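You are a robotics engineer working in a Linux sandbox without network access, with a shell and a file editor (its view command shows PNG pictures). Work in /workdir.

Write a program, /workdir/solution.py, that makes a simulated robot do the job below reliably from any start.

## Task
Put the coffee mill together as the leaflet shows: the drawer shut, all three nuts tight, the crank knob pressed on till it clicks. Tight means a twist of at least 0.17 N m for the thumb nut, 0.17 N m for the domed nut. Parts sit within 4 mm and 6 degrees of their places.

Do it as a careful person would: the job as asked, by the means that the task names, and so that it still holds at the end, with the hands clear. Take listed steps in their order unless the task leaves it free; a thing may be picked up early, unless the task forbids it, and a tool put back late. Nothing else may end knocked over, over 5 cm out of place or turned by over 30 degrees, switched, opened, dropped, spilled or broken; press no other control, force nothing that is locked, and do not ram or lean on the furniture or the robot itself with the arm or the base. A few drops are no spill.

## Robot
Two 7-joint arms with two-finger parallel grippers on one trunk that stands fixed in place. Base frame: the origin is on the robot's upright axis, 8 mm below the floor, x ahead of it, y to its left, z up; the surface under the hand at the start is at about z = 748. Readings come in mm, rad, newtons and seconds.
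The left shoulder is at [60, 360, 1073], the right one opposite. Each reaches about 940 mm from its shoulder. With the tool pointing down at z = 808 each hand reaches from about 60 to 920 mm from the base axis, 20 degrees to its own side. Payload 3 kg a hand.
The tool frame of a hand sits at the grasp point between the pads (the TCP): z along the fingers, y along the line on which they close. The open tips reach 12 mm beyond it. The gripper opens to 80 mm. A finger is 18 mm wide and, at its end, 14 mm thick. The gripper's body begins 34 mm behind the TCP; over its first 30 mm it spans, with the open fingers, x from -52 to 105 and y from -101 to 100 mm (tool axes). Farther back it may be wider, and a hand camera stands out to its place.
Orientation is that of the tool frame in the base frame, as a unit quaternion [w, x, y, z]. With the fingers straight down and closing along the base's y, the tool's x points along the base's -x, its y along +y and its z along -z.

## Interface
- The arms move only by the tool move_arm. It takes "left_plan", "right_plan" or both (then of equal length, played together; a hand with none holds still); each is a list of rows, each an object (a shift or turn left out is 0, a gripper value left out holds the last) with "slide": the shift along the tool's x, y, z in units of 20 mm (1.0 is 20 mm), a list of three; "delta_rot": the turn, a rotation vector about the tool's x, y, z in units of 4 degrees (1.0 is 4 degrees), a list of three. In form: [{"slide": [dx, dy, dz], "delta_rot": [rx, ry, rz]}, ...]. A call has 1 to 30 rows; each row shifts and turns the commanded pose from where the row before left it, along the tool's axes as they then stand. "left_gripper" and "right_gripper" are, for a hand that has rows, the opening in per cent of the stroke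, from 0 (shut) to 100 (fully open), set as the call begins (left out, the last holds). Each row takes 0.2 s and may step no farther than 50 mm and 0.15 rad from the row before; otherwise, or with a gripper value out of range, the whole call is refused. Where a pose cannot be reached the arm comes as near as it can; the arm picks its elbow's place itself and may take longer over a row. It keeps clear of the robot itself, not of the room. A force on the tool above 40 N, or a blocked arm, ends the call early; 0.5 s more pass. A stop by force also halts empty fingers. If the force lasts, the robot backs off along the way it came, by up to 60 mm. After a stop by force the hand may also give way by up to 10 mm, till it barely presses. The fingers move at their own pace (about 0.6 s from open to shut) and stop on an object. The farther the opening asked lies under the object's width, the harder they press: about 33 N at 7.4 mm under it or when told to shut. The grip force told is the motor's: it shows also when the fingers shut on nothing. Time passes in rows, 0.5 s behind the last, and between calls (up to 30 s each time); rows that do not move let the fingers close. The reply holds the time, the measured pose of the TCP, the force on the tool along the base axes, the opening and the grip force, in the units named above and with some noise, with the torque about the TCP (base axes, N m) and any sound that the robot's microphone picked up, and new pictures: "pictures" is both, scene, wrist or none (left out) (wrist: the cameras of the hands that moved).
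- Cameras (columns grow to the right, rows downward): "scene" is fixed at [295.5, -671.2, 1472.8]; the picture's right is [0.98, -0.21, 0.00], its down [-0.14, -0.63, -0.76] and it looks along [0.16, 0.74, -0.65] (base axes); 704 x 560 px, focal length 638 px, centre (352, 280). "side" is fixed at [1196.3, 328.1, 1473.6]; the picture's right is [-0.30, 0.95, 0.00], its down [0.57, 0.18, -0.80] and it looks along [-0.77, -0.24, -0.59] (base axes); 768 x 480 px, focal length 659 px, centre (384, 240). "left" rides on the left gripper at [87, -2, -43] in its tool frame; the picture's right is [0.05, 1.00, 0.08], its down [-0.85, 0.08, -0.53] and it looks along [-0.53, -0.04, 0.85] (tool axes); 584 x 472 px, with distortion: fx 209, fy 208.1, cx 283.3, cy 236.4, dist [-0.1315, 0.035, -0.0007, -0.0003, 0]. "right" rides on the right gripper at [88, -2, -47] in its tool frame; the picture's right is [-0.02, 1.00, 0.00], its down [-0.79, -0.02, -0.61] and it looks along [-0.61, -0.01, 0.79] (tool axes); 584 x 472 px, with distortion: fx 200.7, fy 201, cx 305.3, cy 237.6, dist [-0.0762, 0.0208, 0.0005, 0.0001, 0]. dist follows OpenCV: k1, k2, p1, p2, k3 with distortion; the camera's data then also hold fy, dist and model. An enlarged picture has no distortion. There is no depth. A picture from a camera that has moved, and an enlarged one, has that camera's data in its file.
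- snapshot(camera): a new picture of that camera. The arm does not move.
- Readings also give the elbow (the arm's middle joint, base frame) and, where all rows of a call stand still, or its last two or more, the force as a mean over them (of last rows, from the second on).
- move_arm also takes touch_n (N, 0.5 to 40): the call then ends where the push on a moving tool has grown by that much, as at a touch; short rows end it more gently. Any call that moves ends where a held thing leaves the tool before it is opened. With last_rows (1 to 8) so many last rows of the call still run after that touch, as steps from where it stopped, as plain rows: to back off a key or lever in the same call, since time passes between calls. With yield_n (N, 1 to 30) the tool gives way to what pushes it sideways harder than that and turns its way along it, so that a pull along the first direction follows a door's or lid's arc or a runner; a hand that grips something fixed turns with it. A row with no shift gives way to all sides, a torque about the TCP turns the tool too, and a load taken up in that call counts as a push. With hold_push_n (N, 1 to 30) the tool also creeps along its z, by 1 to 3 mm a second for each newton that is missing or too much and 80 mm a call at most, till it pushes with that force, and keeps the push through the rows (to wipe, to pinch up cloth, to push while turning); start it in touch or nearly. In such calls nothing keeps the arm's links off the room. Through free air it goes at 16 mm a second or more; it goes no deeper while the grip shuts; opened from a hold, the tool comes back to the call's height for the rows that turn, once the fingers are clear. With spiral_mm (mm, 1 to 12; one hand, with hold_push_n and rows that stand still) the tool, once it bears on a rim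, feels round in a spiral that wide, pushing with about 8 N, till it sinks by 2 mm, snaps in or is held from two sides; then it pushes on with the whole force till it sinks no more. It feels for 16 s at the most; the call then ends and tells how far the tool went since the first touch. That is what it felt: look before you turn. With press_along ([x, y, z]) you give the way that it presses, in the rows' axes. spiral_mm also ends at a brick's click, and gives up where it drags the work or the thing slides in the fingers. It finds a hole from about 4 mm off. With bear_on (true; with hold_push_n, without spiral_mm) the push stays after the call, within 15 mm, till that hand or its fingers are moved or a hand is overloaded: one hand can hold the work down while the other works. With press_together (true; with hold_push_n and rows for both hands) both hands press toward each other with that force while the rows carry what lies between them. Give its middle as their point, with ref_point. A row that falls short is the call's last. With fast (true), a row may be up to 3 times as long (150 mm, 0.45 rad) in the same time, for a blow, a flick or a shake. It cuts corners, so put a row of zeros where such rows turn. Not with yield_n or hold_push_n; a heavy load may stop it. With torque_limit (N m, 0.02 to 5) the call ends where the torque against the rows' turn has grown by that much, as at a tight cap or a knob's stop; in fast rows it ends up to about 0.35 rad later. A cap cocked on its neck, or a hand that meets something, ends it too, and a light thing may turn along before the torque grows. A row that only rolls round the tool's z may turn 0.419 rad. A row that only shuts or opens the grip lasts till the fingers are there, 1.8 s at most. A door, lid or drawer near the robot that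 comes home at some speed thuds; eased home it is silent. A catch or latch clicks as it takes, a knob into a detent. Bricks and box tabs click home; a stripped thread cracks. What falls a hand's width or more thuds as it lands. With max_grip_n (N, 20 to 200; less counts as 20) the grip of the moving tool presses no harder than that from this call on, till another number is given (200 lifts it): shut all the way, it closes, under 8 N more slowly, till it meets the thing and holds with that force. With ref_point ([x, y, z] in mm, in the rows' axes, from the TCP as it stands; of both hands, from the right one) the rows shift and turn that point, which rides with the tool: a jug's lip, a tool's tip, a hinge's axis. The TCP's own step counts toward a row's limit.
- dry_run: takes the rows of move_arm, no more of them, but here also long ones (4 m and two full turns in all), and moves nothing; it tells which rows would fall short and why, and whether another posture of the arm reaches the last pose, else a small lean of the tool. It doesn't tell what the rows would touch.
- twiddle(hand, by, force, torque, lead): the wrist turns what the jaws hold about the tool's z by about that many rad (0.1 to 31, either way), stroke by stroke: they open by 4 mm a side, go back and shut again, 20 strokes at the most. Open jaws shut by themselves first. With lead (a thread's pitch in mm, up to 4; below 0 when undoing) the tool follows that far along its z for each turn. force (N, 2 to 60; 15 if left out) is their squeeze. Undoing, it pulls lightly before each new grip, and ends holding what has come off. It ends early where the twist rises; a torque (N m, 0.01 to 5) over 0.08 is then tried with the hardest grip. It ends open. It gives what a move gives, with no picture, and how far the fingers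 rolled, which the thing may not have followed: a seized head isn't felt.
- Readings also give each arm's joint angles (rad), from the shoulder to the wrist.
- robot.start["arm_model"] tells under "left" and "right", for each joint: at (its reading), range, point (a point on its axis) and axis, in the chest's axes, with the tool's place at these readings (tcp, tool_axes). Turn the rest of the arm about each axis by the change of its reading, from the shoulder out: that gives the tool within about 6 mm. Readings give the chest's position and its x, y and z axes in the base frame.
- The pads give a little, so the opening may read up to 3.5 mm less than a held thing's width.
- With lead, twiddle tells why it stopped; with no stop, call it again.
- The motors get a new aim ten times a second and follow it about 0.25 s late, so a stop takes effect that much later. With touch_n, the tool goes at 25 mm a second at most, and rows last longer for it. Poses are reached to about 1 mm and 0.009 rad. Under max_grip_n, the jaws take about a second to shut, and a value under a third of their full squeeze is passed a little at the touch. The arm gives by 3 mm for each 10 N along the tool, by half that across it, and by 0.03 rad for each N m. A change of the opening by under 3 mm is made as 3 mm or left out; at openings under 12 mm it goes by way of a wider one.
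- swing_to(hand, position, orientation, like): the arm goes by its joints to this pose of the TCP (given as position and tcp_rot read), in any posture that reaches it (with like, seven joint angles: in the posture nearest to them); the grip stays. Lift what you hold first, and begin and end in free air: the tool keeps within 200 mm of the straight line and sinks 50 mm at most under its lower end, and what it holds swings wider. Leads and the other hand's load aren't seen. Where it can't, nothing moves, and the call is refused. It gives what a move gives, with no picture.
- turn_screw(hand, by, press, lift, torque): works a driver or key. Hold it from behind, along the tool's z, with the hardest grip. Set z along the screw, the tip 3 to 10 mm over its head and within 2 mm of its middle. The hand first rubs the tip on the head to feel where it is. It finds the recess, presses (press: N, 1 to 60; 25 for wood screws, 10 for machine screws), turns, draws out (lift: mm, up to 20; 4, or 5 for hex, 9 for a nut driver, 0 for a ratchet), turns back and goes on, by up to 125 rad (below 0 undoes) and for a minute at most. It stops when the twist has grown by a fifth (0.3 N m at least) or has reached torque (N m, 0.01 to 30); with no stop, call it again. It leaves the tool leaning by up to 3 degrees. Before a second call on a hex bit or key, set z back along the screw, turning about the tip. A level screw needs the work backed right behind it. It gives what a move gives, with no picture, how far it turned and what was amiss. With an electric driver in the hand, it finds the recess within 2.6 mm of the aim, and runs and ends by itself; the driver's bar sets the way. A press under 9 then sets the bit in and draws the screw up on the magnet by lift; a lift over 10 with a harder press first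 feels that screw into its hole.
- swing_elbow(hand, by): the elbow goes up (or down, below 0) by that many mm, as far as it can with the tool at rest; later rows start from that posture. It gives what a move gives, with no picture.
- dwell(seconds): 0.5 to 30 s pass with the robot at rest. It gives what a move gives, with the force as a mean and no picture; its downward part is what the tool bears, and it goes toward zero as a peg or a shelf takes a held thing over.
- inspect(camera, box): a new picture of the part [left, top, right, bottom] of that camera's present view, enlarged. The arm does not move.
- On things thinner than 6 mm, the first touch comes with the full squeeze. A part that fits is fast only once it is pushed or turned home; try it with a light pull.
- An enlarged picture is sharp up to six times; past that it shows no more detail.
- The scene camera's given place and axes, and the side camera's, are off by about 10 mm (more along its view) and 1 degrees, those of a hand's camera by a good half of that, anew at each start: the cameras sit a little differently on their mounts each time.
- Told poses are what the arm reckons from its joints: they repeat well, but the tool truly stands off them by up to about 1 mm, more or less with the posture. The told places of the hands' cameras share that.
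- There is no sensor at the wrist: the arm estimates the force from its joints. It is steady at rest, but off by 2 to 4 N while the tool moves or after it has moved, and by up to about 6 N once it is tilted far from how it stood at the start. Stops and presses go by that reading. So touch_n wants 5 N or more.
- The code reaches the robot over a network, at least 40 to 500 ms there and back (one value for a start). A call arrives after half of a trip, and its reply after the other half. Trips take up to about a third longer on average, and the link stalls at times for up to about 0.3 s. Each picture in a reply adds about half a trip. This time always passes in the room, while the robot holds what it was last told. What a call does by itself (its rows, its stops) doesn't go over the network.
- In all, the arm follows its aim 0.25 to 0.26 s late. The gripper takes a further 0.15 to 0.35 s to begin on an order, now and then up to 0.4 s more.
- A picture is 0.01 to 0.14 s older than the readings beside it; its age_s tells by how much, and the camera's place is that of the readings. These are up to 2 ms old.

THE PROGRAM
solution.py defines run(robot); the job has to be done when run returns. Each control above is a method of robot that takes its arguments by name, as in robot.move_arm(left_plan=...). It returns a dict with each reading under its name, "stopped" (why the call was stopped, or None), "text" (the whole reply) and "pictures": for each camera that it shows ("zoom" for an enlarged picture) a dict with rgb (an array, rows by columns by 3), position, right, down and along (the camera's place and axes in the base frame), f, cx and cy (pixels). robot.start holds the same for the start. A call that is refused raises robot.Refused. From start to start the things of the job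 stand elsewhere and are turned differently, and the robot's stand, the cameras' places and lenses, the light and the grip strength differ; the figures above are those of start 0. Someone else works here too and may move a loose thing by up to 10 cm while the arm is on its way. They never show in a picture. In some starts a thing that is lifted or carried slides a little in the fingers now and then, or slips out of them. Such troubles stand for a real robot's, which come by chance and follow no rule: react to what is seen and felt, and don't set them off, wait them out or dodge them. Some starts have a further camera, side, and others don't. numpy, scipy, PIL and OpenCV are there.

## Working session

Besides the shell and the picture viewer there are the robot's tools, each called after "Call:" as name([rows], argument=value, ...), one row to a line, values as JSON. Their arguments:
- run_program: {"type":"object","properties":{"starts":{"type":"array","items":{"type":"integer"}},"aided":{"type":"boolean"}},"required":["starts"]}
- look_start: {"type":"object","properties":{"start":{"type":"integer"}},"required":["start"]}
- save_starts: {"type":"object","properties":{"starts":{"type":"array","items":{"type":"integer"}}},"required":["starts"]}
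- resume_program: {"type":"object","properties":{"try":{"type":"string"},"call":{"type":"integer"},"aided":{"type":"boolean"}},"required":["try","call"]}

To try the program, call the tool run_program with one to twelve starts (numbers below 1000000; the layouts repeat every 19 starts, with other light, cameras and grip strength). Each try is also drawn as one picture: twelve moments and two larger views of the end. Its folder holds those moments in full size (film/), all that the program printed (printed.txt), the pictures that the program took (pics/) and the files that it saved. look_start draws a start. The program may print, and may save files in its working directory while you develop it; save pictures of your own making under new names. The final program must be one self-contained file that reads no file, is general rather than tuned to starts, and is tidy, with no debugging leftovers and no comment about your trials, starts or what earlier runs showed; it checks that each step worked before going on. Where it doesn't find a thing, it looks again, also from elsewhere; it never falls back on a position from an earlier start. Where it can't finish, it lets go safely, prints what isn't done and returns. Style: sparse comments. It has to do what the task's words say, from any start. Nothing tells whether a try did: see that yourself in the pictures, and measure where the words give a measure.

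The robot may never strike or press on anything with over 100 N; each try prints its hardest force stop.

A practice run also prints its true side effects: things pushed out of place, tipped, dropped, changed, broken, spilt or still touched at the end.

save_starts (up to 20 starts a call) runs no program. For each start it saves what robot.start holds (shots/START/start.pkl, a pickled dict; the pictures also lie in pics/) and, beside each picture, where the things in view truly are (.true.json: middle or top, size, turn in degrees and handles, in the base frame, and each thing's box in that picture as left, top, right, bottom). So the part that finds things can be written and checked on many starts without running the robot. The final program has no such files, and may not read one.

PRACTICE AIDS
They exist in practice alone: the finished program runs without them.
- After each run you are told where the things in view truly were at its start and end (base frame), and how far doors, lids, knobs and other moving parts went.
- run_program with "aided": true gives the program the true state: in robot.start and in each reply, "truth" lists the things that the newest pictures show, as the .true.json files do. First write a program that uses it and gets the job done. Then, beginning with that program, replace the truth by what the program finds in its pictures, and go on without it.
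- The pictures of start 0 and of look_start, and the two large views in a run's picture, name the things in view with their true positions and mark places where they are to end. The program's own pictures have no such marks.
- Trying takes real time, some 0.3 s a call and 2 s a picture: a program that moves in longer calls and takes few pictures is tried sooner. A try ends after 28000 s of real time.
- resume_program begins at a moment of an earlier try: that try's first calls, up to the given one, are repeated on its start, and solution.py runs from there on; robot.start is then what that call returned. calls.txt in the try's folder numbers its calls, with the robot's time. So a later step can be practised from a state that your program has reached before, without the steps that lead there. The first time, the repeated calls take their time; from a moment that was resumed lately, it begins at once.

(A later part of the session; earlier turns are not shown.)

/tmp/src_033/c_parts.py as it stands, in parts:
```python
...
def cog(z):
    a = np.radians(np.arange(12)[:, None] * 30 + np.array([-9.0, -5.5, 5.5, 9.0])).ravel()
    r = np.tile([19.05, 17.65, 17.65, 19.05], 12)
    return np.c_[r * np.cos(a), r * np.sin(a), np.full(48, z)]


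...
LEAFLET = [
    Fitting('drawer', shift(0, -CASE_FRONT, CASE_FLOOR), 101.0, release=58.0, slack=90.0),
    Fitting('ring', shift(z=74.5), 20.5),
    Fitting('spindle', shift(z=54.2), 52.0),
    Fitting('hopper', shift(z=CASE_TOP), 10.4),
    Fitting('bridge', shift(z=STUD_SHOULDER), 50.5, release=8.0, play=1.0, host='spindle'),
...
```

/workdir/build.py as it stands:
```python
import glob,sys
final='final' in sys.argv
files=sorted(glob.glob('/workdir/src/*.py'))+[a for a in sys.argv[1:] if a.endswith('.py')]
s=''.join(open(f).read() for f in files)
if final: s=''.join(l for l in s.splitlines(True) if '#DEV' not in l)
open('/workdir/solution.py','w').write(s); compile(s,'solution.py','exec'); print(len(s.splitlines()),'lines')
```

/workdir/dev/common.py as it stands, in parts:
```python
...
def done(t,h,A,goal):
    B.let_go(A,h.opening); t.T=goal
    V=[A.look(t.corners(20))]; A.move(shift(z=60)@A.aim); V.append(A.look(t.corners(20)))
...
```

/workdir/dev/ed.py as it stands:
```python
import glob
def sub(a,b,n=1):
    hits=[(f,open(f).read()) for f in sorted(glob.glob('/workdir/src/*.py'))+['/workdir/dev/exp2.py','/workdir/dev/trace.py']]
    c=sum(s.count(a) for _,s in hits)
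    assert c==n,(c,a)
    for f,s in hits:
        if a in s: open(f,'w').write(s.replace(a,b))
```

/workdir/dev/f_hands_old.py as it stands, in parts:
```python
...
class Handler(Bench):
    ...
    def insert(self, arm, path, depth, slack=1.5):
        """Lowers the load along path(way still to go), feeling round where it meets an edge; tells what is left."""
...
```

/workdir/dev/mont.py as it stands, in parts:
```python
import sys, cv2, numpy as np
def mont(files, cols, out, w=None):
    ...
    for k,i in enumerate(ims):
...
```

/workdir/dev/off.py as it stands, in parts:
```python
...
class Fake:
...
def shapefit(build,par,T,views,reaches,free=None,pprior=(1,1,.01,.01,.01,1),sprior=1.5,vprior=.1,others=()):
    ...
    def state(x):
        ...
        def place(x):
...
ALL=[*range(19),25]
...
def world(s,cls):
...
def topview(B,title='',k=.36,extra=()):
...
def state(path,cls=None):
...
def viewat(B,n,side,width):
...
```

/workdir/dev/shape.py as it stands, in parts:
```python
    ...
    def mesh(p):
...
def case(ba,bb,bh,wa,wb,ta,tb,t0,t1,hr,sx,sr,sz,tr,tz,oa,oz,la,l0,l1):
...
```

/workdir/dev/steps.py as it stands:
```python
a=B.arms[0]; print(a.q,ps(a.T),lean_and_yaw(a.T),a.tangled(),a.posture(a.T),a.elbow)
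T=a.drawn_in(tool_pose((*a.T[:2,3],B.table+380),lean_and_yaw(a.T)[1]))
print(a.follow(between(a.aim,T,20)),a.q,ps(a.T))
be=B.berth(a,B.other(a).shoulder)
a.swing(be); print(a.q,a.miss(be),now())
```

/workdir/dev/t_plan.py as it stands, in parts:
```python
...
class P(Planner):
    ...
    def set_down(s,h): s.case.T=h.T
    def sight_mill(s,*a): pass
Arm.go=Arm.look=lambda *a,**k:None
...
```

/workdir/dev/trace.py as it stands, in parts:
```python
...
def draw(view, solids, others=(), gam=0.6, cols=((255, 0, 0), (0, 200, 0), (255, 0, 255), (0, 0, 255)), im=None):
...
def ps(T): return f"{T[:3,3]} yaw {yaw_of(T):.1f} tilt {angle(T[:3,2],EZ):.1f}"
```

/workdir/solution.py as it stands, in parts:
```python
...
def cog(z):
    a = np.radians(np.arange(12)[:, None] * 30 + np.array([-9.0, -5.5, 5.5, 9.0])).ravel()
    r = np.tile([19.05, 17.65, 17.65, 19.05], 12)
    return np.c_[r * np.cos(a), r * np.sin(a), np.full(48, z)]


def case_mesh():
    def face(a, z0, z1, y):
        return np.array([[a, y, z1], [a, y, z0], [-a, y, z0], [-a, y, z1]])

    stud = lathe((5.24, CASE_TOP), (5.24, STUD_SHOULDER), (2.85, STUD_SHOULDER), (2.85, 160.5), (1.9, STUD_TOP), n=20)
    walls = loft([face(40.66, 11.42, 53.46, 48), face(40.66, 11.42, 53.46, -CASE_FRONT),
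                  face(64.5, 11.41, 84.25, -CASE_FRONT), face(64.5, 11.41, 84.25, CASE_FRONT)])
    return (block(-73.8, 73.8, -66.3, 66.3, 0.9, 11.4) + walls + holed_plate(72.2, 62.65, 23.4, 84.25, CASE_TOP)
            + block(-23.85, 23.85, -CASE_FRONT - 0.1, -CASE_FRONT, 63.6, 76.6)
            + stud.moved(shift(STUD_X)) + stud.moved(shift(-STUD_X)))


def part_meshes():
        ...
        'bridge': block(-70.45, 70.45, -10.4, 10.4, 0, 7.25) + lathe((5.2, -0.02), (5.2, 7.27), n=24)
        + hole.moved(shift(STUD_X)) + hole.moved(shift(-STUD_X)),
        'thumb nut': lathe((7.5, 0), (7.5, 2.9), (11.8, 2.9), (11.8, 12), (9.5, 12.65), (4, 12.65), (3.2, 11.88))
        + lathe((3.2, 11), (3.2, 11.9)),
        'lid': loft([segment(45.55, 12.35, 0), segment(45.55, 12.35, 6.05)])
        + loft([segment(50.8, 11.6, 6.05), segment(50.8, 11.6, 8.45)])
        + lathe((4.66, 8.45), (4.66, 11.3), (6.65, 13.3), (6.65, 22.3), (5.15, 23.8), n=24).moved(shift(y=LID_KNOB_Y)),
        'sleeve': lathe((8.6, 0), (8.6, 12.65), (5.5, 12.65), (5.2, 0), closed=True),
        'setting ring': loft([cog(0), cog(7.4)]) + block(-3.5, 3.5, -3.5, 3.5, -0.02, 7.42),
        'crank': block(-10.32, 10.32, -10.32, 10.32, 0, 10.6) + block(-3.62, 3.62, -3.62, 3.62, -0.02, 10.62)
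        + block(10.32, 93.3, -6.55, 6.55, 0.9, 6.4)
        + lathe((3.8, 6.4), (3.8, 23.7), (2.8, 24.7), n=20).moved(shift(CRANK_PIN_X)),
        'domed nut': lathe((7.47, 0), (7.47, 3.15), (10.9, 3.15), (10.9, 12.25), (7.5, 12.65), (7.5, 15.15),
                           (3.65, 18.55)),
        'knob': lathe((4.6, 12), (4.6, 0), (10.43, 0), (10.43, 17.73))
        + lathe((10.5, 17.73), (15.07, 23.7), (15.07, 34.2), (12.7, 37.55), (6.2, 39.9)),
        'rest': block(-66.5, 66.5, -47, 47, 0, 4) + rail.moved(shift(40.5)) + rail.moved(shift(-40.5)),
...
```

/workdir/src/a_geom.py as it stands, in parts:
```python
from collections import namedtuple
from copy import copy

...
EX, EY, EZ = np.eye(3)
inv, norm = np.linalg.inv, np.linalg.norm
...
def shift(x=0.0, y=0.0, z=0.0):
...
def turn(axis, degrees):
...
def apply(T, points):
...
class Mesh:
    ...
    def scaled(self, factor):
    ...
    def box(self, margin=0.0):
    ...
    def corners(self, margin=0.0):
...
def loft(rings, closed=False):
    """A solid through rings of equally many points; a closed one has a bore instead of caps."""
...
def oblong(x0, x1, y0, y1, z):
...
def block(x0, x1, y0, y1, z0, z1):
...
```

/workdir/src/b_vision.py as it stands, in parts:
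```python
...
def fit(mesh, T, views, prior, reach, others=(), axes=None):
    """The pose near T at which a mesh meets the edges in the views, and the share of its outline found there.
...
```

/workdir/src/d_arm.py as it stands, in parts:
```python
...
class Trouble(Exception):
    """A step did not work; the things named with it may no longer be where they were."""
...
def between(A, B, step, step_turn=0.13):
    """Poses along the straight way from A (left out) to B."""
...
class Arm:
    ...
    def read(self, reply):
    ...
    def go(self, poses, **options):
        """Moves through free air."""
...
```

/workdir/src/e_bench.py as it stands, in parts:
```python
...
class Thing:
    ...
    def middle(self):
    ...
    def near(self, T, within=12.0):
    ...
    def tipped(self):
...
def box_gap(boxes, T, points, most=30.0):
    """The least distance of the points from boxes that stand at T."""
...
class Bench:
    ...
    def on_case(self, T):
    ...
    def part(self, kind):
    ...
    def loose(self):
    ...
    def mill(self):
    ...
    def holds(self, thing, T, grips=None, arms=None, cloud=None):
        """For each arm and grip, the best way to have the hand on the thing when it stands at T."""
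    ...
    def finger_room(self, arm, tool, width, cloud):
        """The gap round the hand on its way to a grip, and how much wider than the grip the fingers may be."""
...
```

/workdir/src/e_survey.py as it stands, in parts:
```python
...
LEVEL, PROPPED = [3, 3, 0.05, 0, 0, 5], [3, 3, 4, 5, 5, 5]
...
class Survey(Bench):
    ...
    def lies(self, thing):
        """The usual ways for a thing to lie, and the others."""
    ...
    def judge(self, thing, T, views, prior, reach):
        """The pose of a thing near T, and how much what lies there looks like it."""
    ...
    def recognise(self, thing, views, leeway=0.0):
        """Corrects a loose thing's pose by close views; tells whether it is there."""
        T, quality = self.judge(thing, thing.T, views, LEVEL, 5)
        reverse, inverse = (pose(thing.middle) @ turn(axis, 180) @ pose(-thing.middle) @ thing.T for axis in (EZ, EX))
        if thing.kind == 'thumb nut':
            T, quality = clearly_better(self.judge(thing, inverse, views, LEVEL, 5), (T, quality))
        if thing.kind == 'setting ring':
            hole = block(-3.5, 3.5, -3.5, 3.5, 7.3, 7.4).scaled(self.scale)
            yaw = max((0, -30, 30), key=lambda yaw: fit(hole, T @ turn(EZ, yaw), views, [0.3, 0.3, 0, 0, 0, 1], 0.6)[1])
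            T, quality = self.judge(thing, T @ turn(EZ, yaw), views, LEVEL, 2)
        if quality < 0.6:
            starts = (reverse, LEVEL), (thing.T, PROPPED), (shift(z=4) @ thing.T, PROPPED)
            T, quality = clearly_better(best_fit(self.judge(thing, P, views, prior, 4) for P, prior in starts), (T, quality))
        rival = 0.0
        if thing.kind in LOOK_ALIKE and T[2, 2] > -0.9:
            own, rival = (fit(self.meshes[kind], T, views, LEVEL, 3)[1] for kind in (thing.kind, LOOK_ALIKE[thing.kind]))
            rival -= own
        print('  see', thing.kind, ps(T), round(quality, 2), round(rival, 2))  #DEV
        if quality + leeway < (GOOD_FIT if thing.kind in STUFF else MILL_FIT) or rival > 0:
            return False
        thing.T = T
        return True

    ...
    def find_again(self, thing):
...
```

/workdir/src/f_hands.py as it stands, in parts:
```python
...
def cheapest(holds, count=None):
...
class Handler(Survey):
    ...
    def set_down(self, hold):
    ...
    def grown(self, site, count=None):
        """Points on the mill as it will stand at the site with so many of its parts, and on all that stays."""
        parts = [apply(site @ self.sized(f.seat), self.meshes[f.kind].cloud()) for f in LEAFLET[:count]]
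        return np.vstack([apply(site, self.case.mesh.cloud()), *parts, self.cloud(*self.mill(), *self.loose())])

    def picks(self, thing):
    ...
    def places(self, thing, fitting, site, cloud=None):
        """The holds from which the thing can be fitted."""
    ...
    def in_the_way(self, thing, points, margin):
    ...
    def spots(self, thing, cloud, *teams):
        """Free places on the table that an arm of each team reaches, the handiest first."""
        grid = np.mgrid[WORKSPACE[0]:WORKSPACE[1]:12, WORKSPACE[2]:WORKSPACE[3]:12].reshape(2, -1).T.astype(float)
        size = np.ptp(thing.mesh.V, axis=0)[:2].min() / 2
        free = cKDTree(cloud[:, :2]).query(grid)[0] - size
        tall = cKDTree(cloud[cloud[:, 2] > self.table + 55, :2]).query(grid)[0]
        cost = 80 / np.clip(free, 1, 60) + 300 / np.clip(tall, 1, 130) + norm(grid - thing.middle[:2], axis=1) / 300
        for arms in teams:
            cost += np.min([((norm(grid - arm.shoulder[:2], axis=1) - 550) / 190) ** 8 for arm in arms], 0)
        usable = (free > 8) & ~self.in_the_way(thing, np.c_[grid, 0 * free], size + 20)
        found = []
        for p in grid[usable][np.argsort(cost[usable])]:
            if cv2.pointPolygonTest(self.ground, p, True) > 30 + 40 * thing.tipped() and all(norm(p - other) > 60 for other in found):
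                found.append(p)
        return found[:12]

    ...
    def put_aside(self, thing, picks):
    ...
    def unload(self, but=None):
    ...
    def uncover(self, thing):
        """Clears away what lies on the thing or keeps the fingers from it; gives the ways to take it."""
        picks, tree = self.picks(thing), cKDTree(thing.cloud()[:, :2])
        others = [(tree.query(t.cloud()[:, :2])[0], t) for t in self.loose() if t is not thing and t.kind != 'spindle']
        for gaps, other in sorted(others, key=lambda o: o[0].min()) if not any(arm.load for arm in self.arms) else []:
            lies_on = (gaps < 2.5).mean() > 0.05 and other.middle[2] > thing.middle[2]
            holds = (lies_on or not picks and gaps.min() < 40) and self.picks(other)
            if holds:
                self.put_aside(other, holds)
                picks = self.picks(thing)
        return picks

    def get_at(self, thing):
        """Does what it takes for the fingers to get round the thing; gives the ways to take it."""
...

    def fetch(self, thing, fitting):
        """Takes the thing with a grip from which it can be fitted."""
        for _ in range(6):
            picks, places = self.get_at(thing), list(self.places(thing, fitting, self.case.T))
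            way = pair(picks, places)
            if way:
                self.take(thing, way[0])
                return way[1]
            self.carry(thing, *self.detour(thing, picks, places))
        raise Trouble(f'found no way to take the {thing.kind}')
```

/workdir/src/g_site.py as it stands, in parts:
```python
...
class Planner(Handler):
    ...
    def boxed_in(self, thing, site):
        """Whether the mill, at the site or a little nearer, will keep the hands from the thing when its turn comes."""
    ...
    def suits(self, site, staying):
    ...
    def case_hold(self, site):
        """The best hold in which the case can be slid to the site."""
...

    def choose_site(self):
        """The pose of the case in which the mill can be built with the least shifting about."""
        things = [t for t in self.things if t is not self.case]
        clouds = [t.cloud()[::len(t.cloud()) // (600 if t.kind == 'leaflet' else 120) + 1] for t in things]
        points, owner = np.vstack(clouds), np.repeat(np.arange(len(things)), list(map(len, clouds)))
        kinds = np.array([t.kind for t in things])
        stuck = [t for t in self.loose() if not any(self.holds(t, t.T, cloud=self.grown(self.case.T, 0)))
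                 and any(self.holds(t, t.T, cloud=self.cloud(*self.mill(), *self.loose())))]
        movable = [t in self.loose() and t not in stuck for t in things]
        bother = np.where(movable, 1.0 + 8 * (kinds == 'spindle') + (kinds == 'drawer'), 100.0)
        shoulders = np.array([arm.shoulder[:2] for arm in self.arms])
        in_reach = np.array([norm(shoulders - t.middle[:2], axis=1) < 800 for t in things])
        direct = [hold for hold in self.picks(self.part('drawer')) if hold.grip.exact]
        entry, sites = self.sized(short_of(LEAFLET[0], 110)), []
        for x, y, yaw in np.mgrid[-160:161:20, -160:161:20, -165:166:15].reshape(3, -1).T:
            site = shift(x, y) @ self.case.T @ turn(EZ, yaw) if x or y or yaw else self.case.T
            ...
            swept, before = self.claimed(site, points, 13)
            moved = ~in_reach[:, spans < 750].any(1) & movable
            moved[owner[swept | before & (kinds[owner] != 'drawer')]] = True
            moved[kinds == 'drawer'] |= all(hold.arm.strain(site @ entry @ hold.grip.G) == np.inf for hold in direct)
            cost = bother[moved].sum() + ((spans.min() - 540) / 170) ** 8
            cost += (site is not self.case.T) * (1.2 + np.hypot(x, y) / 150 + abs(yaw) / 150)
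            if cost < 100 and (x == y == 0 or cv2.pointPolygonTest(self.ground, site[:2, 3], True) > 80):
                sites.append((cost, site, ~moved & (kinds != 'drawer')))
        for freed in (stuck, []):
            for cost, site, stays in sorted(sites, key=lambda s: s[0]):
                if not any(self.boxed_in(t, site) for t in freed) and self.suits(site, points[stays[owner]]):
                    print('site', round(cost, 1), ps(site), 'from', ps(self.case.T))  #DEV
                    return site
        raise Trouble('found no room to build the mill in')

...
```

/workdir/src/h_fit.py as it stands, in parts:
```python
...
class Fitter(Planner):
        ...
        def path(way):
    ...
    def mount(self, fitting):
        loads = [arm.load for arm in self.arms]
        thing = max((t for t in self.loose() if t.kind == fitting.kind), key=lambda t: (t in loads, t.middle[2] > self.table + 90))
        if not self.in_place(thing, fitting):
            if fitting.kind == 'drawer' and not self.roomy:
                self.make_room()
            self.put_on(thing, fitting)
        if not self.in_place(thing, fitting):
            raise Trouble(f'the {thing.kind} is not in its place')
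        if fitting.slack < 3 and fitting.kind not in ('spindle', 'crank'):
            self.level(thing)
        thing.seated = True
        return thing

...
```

View /workdir/v/a.png

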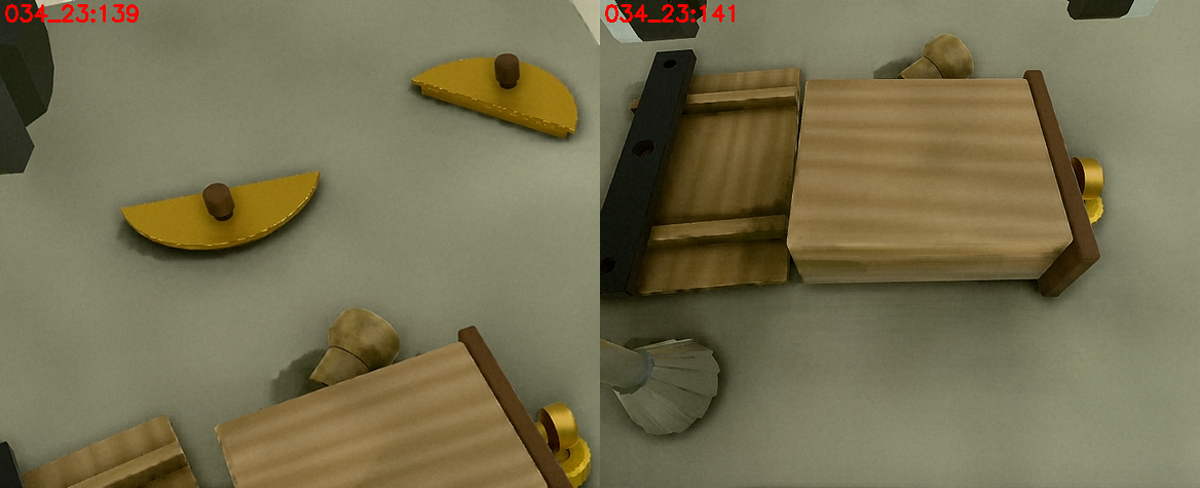

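```bash
cd /workdir; sed -i 's/^from copy import copy$/from copy import copy\nfrom itertools import islice/' src/a_geom.py; sed -i 's/def sight_mill(s,\*a): pass/def sight_mill(s,*a): pass\n    def find_again(s,*a): pass/' dev/t_plan.py; cat dev/par.sh; cat > /tmp/a.py <<'E'
exec(open('/workdir/dev/off.py').read())
B=state('034_start44/state_541'); t=B.part('setting ring')
hole = block(-3.5, 3.5, -3.5, 3.5, 7.3, 7.4).scaled(B.scale)
for n in (544,546):
    v=viewat(B,n,'left',52); T=B.judge(t,t.T,[v],LEVEL,5)[0]
    print([round(fit(hole, T @ turn(EZ, yaw), [v], [0.3, 0.3, 0, 0, 0, 1], 0.6)[1],2) for yaw in (0,-30,30)])
    T0=t.T; B.recognise(t,[v]); t.T=T0
E
python3 /tmp/a.py; timeout 560 dev/par.sh dev/t_plan.py 2>&1 | grep -v "^site" | cut -c1-260
```

```text
#!/bin/bash
export OMP_NUM_THREADS=1 OPENBLAS_NUM_THREADS=1
python3 $1 0 ${@:2} > /workdir/v/o0.txt 2>&1 & python3 $1 1 ${@:2} > /workdir/v/o1.txt 2>&1; wait; cat /workdir/v/o0.txt /workdir/v/o1.txt
0 [setL7>6] casL1 | [draL3>3] draR5>5 rinL1>2 spiL1>1 hopR8>9 briR1>1 [thuL6>4] thuL1>1 thuR1>1 lidR2>1 lidR1>4 sleR1>2 setL1>1 craR1>2 domR1>1 knoR6>6 team 4.3 left 239 9 15
2 [knoR8>6] casL1 | [draL1>1] draR5>5 FAIL found no way to get at the ring 7 18
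4 [sleL1>1] casL1 | draR5>7 rinL1>2 spiL1>1 hopL8>9 briL1>1 thuL1>1 thuL3>3 lidL1>1 lidL1>2 sleL1>2 [setL3>3] setL1>1 craL5>2 [domL4>4] domL1>1 knoL6>6 team 4.6 left 245 8 11
6 [sleR1>1] casL2 | draR5>5 rinL1>2 spiL1>1 hopL8>9 briR1>2 thuL1>1 thuR5>3 lidR1>2 lidR2>3 sleR1>2 [craL4>4] setL3>1 craL1>2 domR7>3 knoL6>6 team 4.4 left 232 8 14
8 [thuR4>3] casR4 | draR5>5 rinL1>2 spiR1>1 hopL8>9 briR1>2 thuL1>1 thuR1>1 lidR1>2 [lidR8>5] lidR1>2 sleR1>2 setR3>1 craR1>2 domR1>1 knoR6>6 team 4.4 left 232 8 10
10 casL1 | draR5>8 rinL2>2 spiL1>1 hopL9>9 briL1>1 thuL4>1 thuL1>1 lidL3>1 lidL2>3 [sleL5>4] sleL1>2 [setR7>6] setL1>1 craL3>2 domL4>3 knoL6>6 team 4.5 left 246 7 11
12 [hopL8>8] casL1 | [draL1>1] draR5>6 rinL1>2 spiL1>1 hopL8>9 briL1>1 thuL1>1 thuL3>1 lidL1>1 lidL1>3 sleL3>4 setR1>2 craL1>2 domL1>1 [knoL1>1] knoR6>6 team 4.3 left 244 8 14
14 [craL1>1] casR3 | FAIL found no way to take the drawer 8 1
16 [spiL1>1] [knoR12>10] casL1 | draR8>6 rinL1>2 spiL1>1 hopL8>9 briL1>1 thuL1>1 thuL1>1 lidL1>1 lidR1>3 sleL3>4 setR3>3 [craR1>2] craL2>2 domL1>1 knoR7>6 team 4.4 left 237 17 16
18 [setR3>1] casL1 | [draR1>2] draR6>5 rinL1>2 spiL4>3 hopL9>9 briR1>1 thuL1>1 thuL1>1 lidR2>4 lidR1>6 sleR3>4 setR1>1 [craR5>5] craR1>4 domR1>1 knoR9>6 team 4.3 right 126 9 14
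1 casR4 | draL5>5 rinL2>2 spiL1>1 hopL9>9 briR1>1 thuR1>1 thuL1>1 lidR3>2 lidR1>2 sleL5>4 setL1>1 [craR7>6] craL1>2 domR1>1 knoR6>6 team 4.4 left 234 7 15
3 casL1 | [draL1>1] draR5>5 rinL5>4 spiL1>1 hopL8>9 briL1>1 thuL1>1 thuL1>1 lidL1>2 lidL2>2 sleL2>2 setL3>1 [craR1>2] craL1>2 domL1>1 knoR6>6 team 4.5 left 255 6 12
5 casR1 | draR5>5 rinL1>2 spiL1>1 hopL8>9 briR1>2 thuL2>1 thuR1>1 lidR3>3 lidR1>2 sleL1>2 setR1>1 [craR8>7] craR2>2 domR1>1 [knoR7>7] knoL7>6 team 4.3 left 239 6 13
7 casR4 | draR5>5 rinL1>2 spiL1>1 hopR8>9 briR1>2 thuR1>1 thuR3>5 lidR3>3 lidR1>3 sleL1>2 setL1>1 [craR4>3] craR1>2 domL1>1 knoR6>6 team 4.5 left 230 8 11
9 casR1 | [draL1>2] draL5>5 rinL1>2 spiR1>1 hopR8>9 briR1>1 thuR1>1 thuL1>1 lidR1>2 lidR2>1 sleL1>2 setR1>1 [craR4>4] craR1>2 domR1>1 knoR6>6 team 4.4 right 132 5 13
11 [thuL6>4] | [draL3>6] draR7>5 rinL2>2 spiL1>1 hopL8>9 briR1>2 thuL1>1 thuL1>1 lidR1>2 lidR1>3 sleL1>2 setR2>1 [craR10>8] craR1>2 domR1>1 [knoL1>1] knoR6>6 team 4.4 left 237 10 13
13 FAIL found no way to get at the thumb nut -1799090260 1799090369
15 [draR2>1] casL1 | draR5>6 rinL1>2 spiL1>1 hopL9>9 briL1>1 thuR3>3 thuL1>1 lidL1>1 lidR1>2 [sleL7>6] sleL1>2 setL1>1 craR1>3 domR1>2 knoR6>6 team 4.3 left 246 8 15
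17 casR1 | draL5>5 rinL1>2 spiL1>1 hopL8>9 briR1>2 thuR1>1 thuR1>1 lidL1>6 lidR1>6 sleR1>2 setR1>1 [craL7>7] craL2>2 domR1>1 knoR7>6 team 4.4 left 239 9 15
25 [sleR1>1] casL2 | draR5>5 rinL1>2 spiL1>1 hopL8>9 briR1>2 thuR5>4 thuL1>1 lidR1>2 lidR2>3 sleR1>2 [craL4>4] setL5>1 craL1>2 domR6>3 knoL6>6 team 4.4 left 232 8 15Traceback (most recent call last):
  File "/tmp/a.py", line 2, in <module>
    B=state('034_start44/state_541'); t=B.part('setting ring')
  File "<string>", line 71, in state
  File "/workdir/dev/exp2.py", line 18, in load
    S=pickle.load(open(path,'rb')); robot.start['arm_model']=S['model']; robot.n=S['n']
                  ~~~~^^^^^^^^^^^
FileNotFoundError: [Errno 2] No such file or directory: '/workdir/runs/034_start44/state_541.pkl'
```

```bash
cd /workdir; ls runs/034_start44/*.pkl | xargs -n1 basename | tr '\n' ' '; grep -B1 -h "FAIL" v/o?.txt | cut -c1-150; python3 - <<'E'
import sys; sys.path.insert(0,'dev')
from mont import mont
import cv2
mont([cv2.imread(f'v/p{s:02d}.png') for s in (2,13,14)],3,'v/a.png',520)
E
```

```text
state_115.pkl state_147.pkl state_158.pkl state_185.pkl state_213.pkl state_217.pkl state_255.pkl state_293.pkl state_320.pkl state_360.pkl state_388.pkl state_428.pkl state_457.pkl state_485.pkl state_523.pkl state_579.pkl state_617.pkl state_654.pkl state_681.pkl state_71.pkl state_710.pkl state_820.pkl state_852.pkl state_870.pkl site 2.7 [606.77 299.19 733.68] yaw -28.5 tilt 0.0 from [586.77 279.19 733.68] yaw 16.5 tilt 0.0
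2 [knoR8>6] casL1 | [draL1>1] draR5>5 FAIL found no way to get at the ring 7 18
--
site 4.8 [608.3  124.99 733.5 ] yaw -21.0 tilt 0.0 from [628.3  104.99 733.5 ] yaw 39.0 tilt 0.0
14 [craL1>1] casR3 | FAIL found no way to take the drawer 8 1
--
site 3.7 [672.28 284.75 742.27] yaw -162.3 tilt 0.0 from [672.28 344.75 742.27] yaw -177.3 tilt 0.0
13 FAIL found no way to get at the thumb nut -1799090260 1799090369
```

View /workdir/v/a.png

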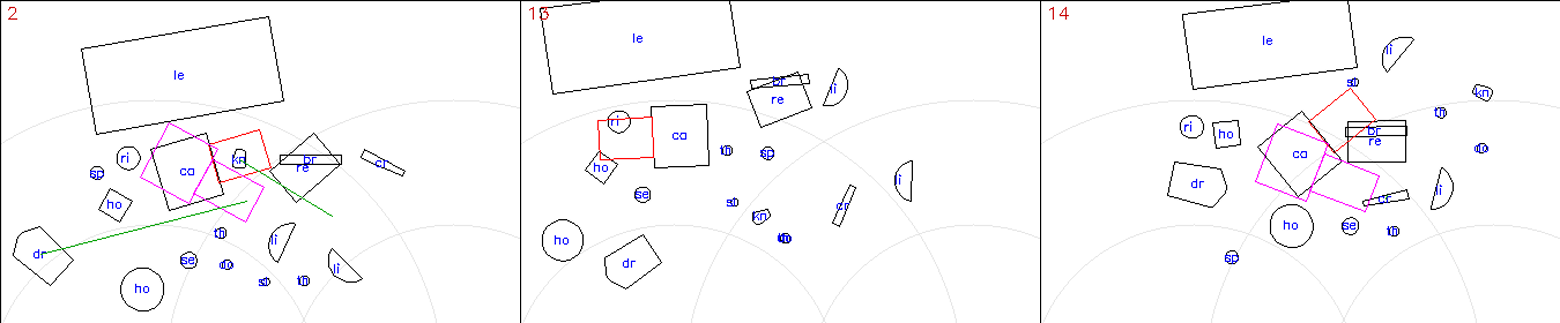

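```bash
cd /workdir; sed -i '/if s==13/d' dev/t_plan.py; cat > /tmp/a.py <<'E'
exec(open('/workdir/dev/off.py').read())
B=state('034_start44/state_523'); t=B.part('setting ring'); t.T=shift(517,46,732)
hole = block(-3.5, 3.5, -3.5, 3.5, 7.3, 7.4).scaled(B.scale)
for n in (544,546):
    v=viewat(B,n,'left',52); T=B.judge(t,t.T,[v],LEVEL,5)[0]
    print([round(fit(hole, T @ turn(EZ, yaw), [v], [0.3, 0.3, 0, 0, 0, 1], 0.6)[1],2) for yaw in (0,-30,30)])
    T0=t.T; B.recognise(t,[v]); t.T=T0
sys.argv=['',0,'[14]']
exec(open('/workdir/dev/t_plan.py').read())
d=B.part('drawer'); picks=B.picks(d); places=list(B.places(d,LEAFLET[0],B.case.T))
print([(h.arm.side,round(h.cost,1)) for h in picks],[(h.arm.side,round(h.cost,1)) for h in places])
cloud=B.cloud(d)
for sp in B.spots(d,cloud,{h.arm for h in picks},{h.arm for h in places}):
    o=[]
    for yaw in range(0,360,30):
        T=shift(*sp)@turn(EZ,yaw)@B.lies(d)[0][0]
        o.append('x' if box_gap(d.mesh.box(),T,cloud)<=9 else 'o' if not any(h for b in places for h in B.holds(d,T,[b.grip],[b.arm],cloud)) else 'P' if any(B.holds(d,T,None,[picks[0].arm])) else 'p')
    print(sp,''.join(o))
E
python3 /tmp/a.py
```

```text
[np.float64(0.14), np.float64(0.12), np.float64(0.63)]
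  see setting ring [517.07  45.99 732.01] yaw 27.2 tilt 0.0 0.43 0.0
[np.float64(0.13), np.float64(0.12), np.float64(0.58)]
  see setting ring [517.61  46.04 732.02] yaw 27.5 tilt 0.0 0.47 0.0
site 4.8 [608.3  124.99 733.5 ] yaw -21.0 tilt 0.0 from [628.3  104.99 733.5 ] yaw 39.0 tilt 0.0
14 [craL1>1] casR3 | FAIL found no way to take the drawer 7 1
[('left', np.float64(1.1)), ('left', np.float64(1.1)), ('left', np.float64(2.9)), ('left', np.float64(2.9)), ('left', np.float64(3.0)), ('left', np.float64(3.0)), ('left', np.float64(3.0)), ('left', np.float64(3.3)), ('left', np.float64(3.4)), ('left', np.float64(4.4)), ('left', np.float64(4.5)), ('left', np.float64(4.7)), ('left', np.float64(4.9)), ('left', np.float64(4.9)), ('left', np.float64(4.9)), ('left', np.float64(5.6)), ('left', np.float64(5.9)), ('left', np.float64(6.0)), ('left', np.float64(6.0)), ('left', np.float64(6.0)), ('left', np.float64(6.3)), ('left', np.float64(6.9)), ('left', np.float64(7.1)), ('left', np.float64(7.5)), ('left', np.float64(7.9)), ('left', np.float64(7.9)), ('left', np.float64(8.1)), ('left', np.float64(8.7))] [('right', np.float64(4.8)), ('right', np.float64(4.8))]
[480. 256.] oxooxxoxooxx
[540. -20.] xxxxxxxxxxxx
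[468. 316.] oooxoxoooxox
[732.  52.] xxxxxxxxxxxx
[540. 280.] xxxooxxxxoox
[ 648. -212.] xxxxxxxxxxxx
[528. 340.] oooooooooooo
[756. 112.] xxxxxxxxxxxx
[768. -92.] xxxxxxxxxxxx
[588. 328.] oxxxxxoxxxxx
[ 768. -164.] xxxxxxxxxxxx
[ 672. -272.] xxxxxxxxxxxx
```

```bash
cd /workdir; cat > /tmp/a.py <<'E'
exec(open('/workdir/dev/off.py').read())
B=state('034_start44/state_523'); t=B.part('setting ring'); t.T=shift(517,46,732)
V=[viewat(B,n,'left',52) for n in (544,546)]
B.recognise(t,V[1:]); print(B.scale,B.table)
T,q=fit(t.mesh,t.T,V,[1,1,2,0,0,3],2); print(ps(T),q)
ims=[np.ascontiguousarray(draw(V[1],[(t.mesh,P)])[::-1,::-1]) for P in (t.T,T)]
mont(ims,2,'/workdir/v/a.png',620)
E
python3 /tmp/a.py; grep -h "see setting" runs/03[1-4]*/log.txt | awk '{print $(NF-1)}' | tr '\n' ' '; grep "calib\|  width" runs/034_start44/log.txt | cut -c1-230
```

```text
  see setting ring [517.61  46.04 732.02] yaw 27.5 tilt 0.0 0.47 0.0
1.0432457581752534 731.9486276358269
[516.41  45.96 733.14] yaw 27.3 tilt 0.0 0.538467572555035
0.51 0.57 0.56 0.56 0.54 0.59 0.56 0.53 0.49 0.49 0.51 0.49 0.51 0.52 calib 4.082893355803426 [  0.83  -5.65 -17.82   0.7    0.8   -0.22   0.19   0.    -0.03   0.     0.  ] [-4.76 -0.14 -9.52 -0.61 -0.19  0.58 -0.18 -0.    0.03  0.    0.  ] [0.68 0.63 0.66 0.65 0.71 0.74 0.7  0.73]
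calib 4.324575817525345 [  0.83  -4.67 -19.94   0.66   0.82  -0.27   0.27   0.03  -0.57  -0.49  -0.45] [ -5.22   0.13 -10.38  -0.63  -0.12   0.65  -0.27  -0.03   0.57   0.09   0.25] [0.67 0.63 0.66 0.65 0.71 0.74 0.7  0.73 0.58 0.
  width 15.9 16.7 40.2 z -0.0
  width 42.6 43.1 40.1 z 1.1
  width 3.5 3.7 39.9 z 0.2
  width 54.7 54.9 39.9 z 0.8
  width 6.7 6.7 40.0 z 0.2
  width 5.3 4.8 39.6 z 0.9
  width 21.6 21.6 39.6 z 14.2
  width 22.8 23.0 40.3 z 1.0
  width 23.2 23.0 40.1 z 0.4
  width 12.4 12.5 40.1 z -0.1
  width 12.4 12.5 39.7 z -0.1
  width 15.9 16.7 39.9 z 0.2
  width 13.3 13.7 39.5 z 1.0
  width 37.5 38.9 40.3 z 1.1
  width 37.7 38.9 40.0 z 189.3
  width 37.5 38.9 39.7 z 189.4
  width 21.6 21.5 39.5 z 0.2
  width 21.2 21.9 40.3 z 0.3
  width 30.1 30.6 40.2 z 0.3
```

View /workdir/v/a.png

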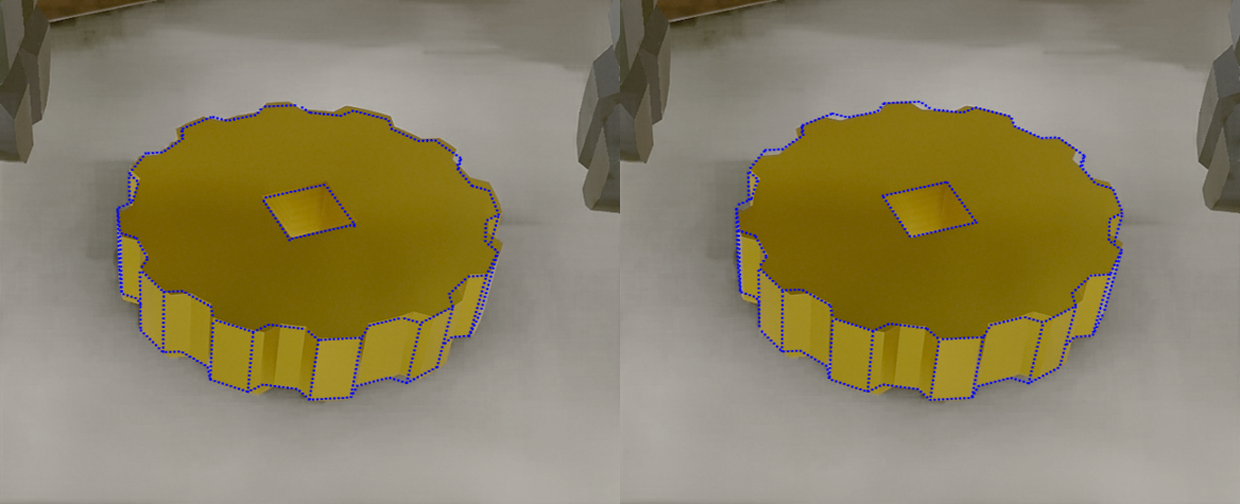

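```bash
cd /workdir; cat > /tmp/a.py <<'E'
exec(open('/workdir/dev/off.py').read())
B=state('034_start44/state_523'); t=B.part('setting ring'); t.T=shift(516.41,45.96,733.14)@turn(EZ,27.3)
V=[viewat(B,n,'left',52) for n in (544,546)]
def build(a0,a1,a2,a3,a4,a5,R,r,h,q):
    half=np.array([a0,a1,a2,a3,a4,a5]); ang=np.radians(np.arange(4)[:,None]*90+np.r_[half,90-half[::-1]]).ravel()
    rr=np.tile(RR(R,r),4)
    c=lambda z:np.c_[rr*np.cos(ang),rr*np.sin(ang),np.full(48,z)]
    return (loft([c(0),c(h)])+block(-q,q,-q,q,-.02,h+.02)).scaled(B.scale)
RR=lambda R,r:[r,R,R,r,r,R,R,r,r,R,R,r]
p,T=shapefit(build,dict(a0=5.5,a1=9,a2=21,a3=24.5,a4=35.5,a5=39,R=19.05,r=17.65,h=7.4,q=3.5),t.T,V,[12,8,6,4,3,3],pprior=(1,1,.5,.01,.01,1),sprior=3)
print(fit(build(**p),T,V,[1,1,2,0,0,3],2)[1])
mont([np.ascontiguousarray(draw(V[1],[(build(**p),T)])[::-1,::-1])],1,'/workdir/v/a.png',620)
E
python3 /tmp/a.py
```

```text
{'a0': 7.32, 'a1': 11.25, 'a2': 22.48, 'a3': 25.98, 'a4': 33.88, 'a5': 37.55, 'R': 18.99, 'r': 17.49, 'h': 7.6, 'q': 3.57} [516.2   45.97 733.13] yaw 28.9 tilt 0.0 [0.64, 0.63]
0.6348228368128421
```

View /workdir/v/a.png

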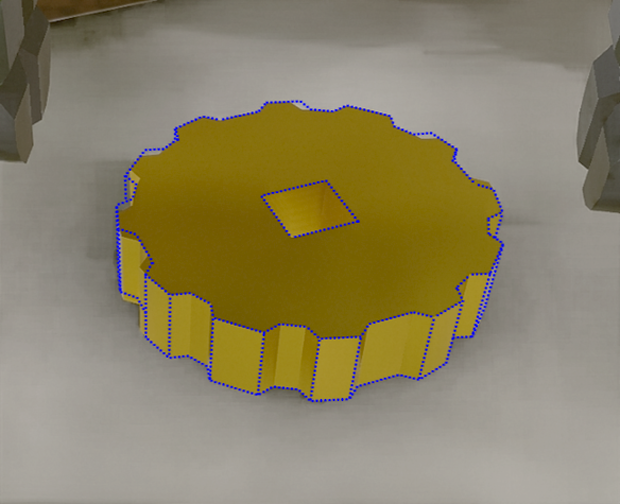

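```bash
cd /workdir; cat > /tmp/e.py <<'E'
import sys; sys.path.insert(0,'/workdir/dev')
from ed import sub
sub('''    a = np.radians(np.arange(12)[:, None] * 30 + np.array([-9.0, -5.5, 5.5, 9.0])).ravel()
    r = np.tile([19.05, 17.65, 17.65, 19.05], 12)
''','''    a = np.radians(np.arange(4)[:, None] * 90 + 3.75 * np.array([2, 3, 6, 7, 9, 10, 14, 15, 17, 18, 21, 22])).ravel()
    r = np.tile([17.5, 19.0, 19.0, 17.5], 12)
''')
sub("loft([cog(0), cog(7.4)]) + block(-3.5, 3.5, -3.5, 3.5, -0.02, 7.42)","loft([cog(0), cog(7.5)]) + square_hole()")
sub('''def case_mesh():''','''def square_hole():
    return block(-3.55, 3.55, -3.55, 3.55, 7.4, 7.52)


def case_mesh():''')
sub("hole = block(-3.5, 3.5, -3.5, 3.5, 7.3, 7.4).scaled(self.scale)","hole = square_hole().scaled(self.scale)")
sub('''        return np.vstack([apply(site, self.case.mesh.cloud()), *parts, self.cloud(*self.mill(), *self.loose())])
''','''        gone = [t for t in self.loose() if t.kind != 'spindle' or len(parts) >= 2]
        return np.vstack([apply(site, self.case.mesh.cloud()), *parts, self.cloud(*self.mill(), *gone)])
''')
sub('''        stuck = [t for t in self.loose() if not any(self.holds(t, t.T, cloud=self.grown(self.case.T, 0)))
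''','''        stuck = [t for t in self.loose() if not any(self.holds(t, t.T, cloud=self.grown(self.case.T, 2 * (t.kind == 'spindle'))))
''')
sub('''        size = np.ptp(thing.mesh.V, axis=0)[:2].min() / 2
''','''        size = np.ptp(thing.mesh.V, axis=0)[:2].min() / 2 + thing.size / 20
''')
sub('''all(norm(p - other) > 60 for other in found):
                found.append(p)
        return found[:12]''','''all(norm(p - other) > 45 for other in found):
                found.append(p)
        return found[:16]''')
s=open('/workdir/src/g_site.py').read()
s=s[:s.index("        for freed in (stuck, []):")]+'''        given = []
        for cost, site, stays in sorted(sites, key=lambda s: s[0]):
            if (all(norm(apply(site - T, self.case.mesh.corners()), axis=1).max() > 35 for T in given)
                    and not any(self.boxed_in(t, site) for t in stuck if strict) and self.suits(site, points[stays[owner]])):
                print('site', round(cost, 1), ps(site), 'from', ps(self.case.T))  #DEV
                given.append(site)
                yield site

    def choose_site(self):
        tried = []
        for strict in (True, False):
            for site in islice(self.sites(strict), 6):
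                tried.append((Rehearsal(self).steps_done(site), site))
                if tried[-1][0] == len(LEAFLET):
                    return site
        if not tried:
            raise Trouble('found no room to build the mill in')
        return max(tried, key=lambda t: t[0])[1]

    def slide_case(self, site, hold):
        self.unload()
        self.take(self.case, hold, 9)
        hold.arm.go([shift(z=9) @ T @ inv(hold.arm.hold) for T in between(self.case.T, site, 7, 0.06)])
        self.set_down(hold._replace(T=site))
        self.find_again(self.case)
        if not self.case.near(site):
            raise Trouble('the case is not yet where it was to go')

    def move_in(self, site):
        """Puts aside what is in the way or could not be reached later, and slides the case to its site."""
        self.goal, hold = site, site is not self.case.T and self.case_hold(site)
        for thing in sorted(self.loose(), key=lambda t: -t.middle[2]):
            if self.in_the_way(thing, thing.cloud(), 11).any() or self.boxed_in(thing, site) and self.picks(thing):
                self.put_aside(thing, self.get_at(thing))
        if hold:
            self.slide_case(site, hold)
        self.goal, self.roomy = None, True

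    def make_room(self):
        self.move_in(self.choose_site())


class Rehearsal(Planner):
    """Goes through the job on a copy of the model, with the robot at rest."""

    def __init__(self, planner):
        vars(self).update(vars(planner))
        self.things, self.arms = list(map(copy, self.things)), list(map(copy, self.arms))
        self.case = self.part('case')
        for arm in self.arms:
            arm.load = None

    def take(self, thing, hold, lift=0.0):
        pass

    def carry(self, thing, pick, place):
        tipped, thing.T = thing.tipped(), place.T
        if tipped:
            self.topple(thing)

    def topple(self, thing):
        thing.T = shift(*thing.middle[:2]) @ self.lies(thing)[0][0]
        return True

    def shove(self, thing):
        return False

    def slide_case(self, site, hold):
        self.case.T = site

    def steps_done(self, site):
        try:
            self.move_in(site)
            for fitting in LEAFLET:
                thing = self.next_part(fitting)
                self.fetch(thing, fitting)
                thing.T, thing.seated = self.on_case(fitting.seat), True
        except Trouble as trouble:  #DEV
            print('  rehearsal:', trouble)  #DEV
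        except Trouble:
            pass
        return len(self.mill()) - 1
'''
open('/workdir/src/g_site.py','w').write(s)
sub('''    def choose_site(self):
        """The pose of the case in which the mill can be built with the least shifting about."""''','''    def sites(self, strict):
        """Poses of the case in which the mill might be built, those with the least shifting about first."""''')
sub('''        loads = [arm.load for arm in self.arms]
        thing = max((t for t in self.loose() if t.kind == fitting.kind), key=lambda t: (t in loads, t.middle[2] > self.table + 90))
''','''        thing = self.next_part(fitting)
''')
sub('''    def fetch(self, thing, fitting):''','''    def next_part(self, fitting):
        loads = [arm.load for arm in self.arms]
        return max((t for t in self.loose() if t.kind == fitting.kind), key=lambda t: (t in loads, t.middle[2] > self.table + 90))

    def fetch(self, thing, fitting):''')
sub('''for t in self.loose() if t is not thing and t.kind != 'spindle']
        for gaps, other in sorted(others, key=lambda o: o[0].min()) if not any(arm.load for arm in self.arms) else []:
            lies_on = (gaps < 2.5).mean() > 0.05 and other.middle[2] > thing.middle[2]
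            holds = (lies_on or not picks and gaps.min() < 40) and self.picks(other)
''','''for t in self.loose() if t is not thing]
        others.sort(key=lambda o: (o[1].kind == 'spindle', o[0].min()))
        wanted = cheapest(self.holds(thing, thing.T, cloud=self.cloud(*self.loose())), 1) if not picks else []
        for gaps, other in others if not any(arm.load for arm in self.arms) else []:
            lies_on = (gaps < 2.5).mean() > 0.05 and other.middle[2] > thing.middle[2]
            bars = not picks and any(self.finger_room(h.arm, h.T @ h.grip.G, h.grip.width, other.cloud())[0] < 3 for h in wanted)
            holds = (lies_on or bars) and self.picks(other)
''')
E
python3 /tmp/e.py; cat > dev/t_plan.py <<'E'
exec(open('/workdir/dev/off.py').read())
class P(Planner):
    def take(s,thing,hold,lift=0): s.log.append(f"{thing.kind[:3]}{hold.arm.side[0].upper()}{hold.cost:.0f}")
    def carry(s,thing,pick,place):
        s.take(thing,pick); s.log[-1]='['+s.log[-1]+f'>{place.cost:.0f}]'; m=thing.middle; thing.T=place.T; s.ex.append((np.array([m,thing.middle]),(0,160,0)))
    def slide_case(s,site,h): s.take(s.case,h); s.case.T=site
    def shove(s,t): return False
W={s:world(s,P) for s in range(19)}
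def hull(t): return cv2.convexHull(np.float32(apply(t.T,t.mesh.V)[:,:2]))
def synth(seed):
    if seed<100: return world(seed,P)
    r=np.random.default_rng(seed); B=world(seed%19,P); done=[t for t in B.things if t.kind in('case','leaflet')]
    B.case.T=B.case.T@turn(EZ,r.uniform(0,360)*(r.random()<.5))
    for t in B.things:
        if t in done: continue
        tree=cKDTree(np.vstack([d.cloud()[:,:2] for d in done]))
        while True:
            O=W[r.integers(19)]; os_=[o for o in O.things if o.kind==t.kind]
            if not os_: continue
            o=os_[r.integers(len(os_))]; dy=B.part('leaflet').middle[1]-O.part('leaflet').middle[1]
            if abs(dy)>130: continue
            p=o.middle[:2]+[0,dy]+r.normal(0,25,2)
            t.T=shift(*p)@turn(EZ,r.uniform(0,360))@shift(*-t.middle[:2])@t.T
            if t.kind=='bridge': break
            if t.kind=='rest':
                b=B.part('bridge'); b.T=t.T@inv(o.T)@O.part('bridge').T
                if tree.query(b.cloud()[:,:2])[0].min()<14: continue
            if tree.query(t.cloud()[:,:2])[0].min()>14 and 320<p[0]<860 and min(norm(a.shoulder[:2]-p) for a in B.arms)<775: break
        if t.kind=='rest': done.append(b)
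        if t.kind!='bridge': done.append(t)
    return B
import builtins
for s in (eval(sys.argv[2]) if len(sys.argv)>2 else ALL)[int(sys.argv[1])::2]:
    B=synth(s); B0=synth(s); B.log=[]; B.ex=[]; t0=time.time(); t1=t0; notes=[]
    print=lambda *a: notes.append(str(a[1])[9:]) if a[0]=='  rehearsal:' else None
    B.ground=cv2.convexHull(np.float32(B.cloud()[:,:2])); B.middle=B.case.T[1,3]-50
    try:
        B.make_room(); t1=time.time(); B.log.append('|')
        B.ex+=[(apply(B.site,oblong(-74,74,-66,66,0)),(255,0,255)),(apply(B.site,oblong(-47,47,-208,-66,0)),(255,0,255))]
        for f in LEAFLET if notes else []:
            t=B.next_part(f); h=B.fetch(t,f); B.log.pop(); t.T=B.on_case(f.seat); t.seated=True
    except Trouble as e: B.log.append('FAIL '+str(e))
    builtins.print(s,' '.join(B.log),round(t1-t0),{n:notes.count(n) for n in notes} or '',flush=True); cv2.imwrite(f'/workdir/v/p{s:02d}.png',topview(B0,str(s),extra=B.ex))
E
timeout 570 dev/par.sh dev/t_plan.py "[2,14,13,16,100,101,102,103,104,105,106,107,108,109,110,111]" 2>&1 | cut -c1-260
```

```text
2 [rinL2>1] [knoR8>6] casL1 | 26 
13 [setL1>1] casL1 | 50 
100 casL2 | 24 
102 casR3 | 17 
104 [thuR1>1] | 19 
106 [lidR1>1] | 21 
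108 casL1 | 15 
110 casL1 | 17 
14 [hopR8>8] casL3 | [lidR7>4] [craR1>1] [knoR1>1] 28 {'way to take the drawer': 1}
16 [spiL1>1] [knoR12>10] [craR2>3] [domL1>1] casL1 | 50 
101 [briR1>1] casL2 | 20 
103 [briR1>1] casL2 | 18 
105 [hopL9>9] | 25 
107 [hopR8>8] [draL1>2] casL1 | 26 
109 casR2 | 46 
111 [craR1>1] [thuR1>1] casL1 | 32 
```

```bash
cd /workdir; python3 build.py dev/trace.py dev/exp2.py; cat dev/config.py; python3 -m pyflakes solution.py 2>/dev/null | head
```

```text
2480 lines
UPTO=14
MOST=9
```

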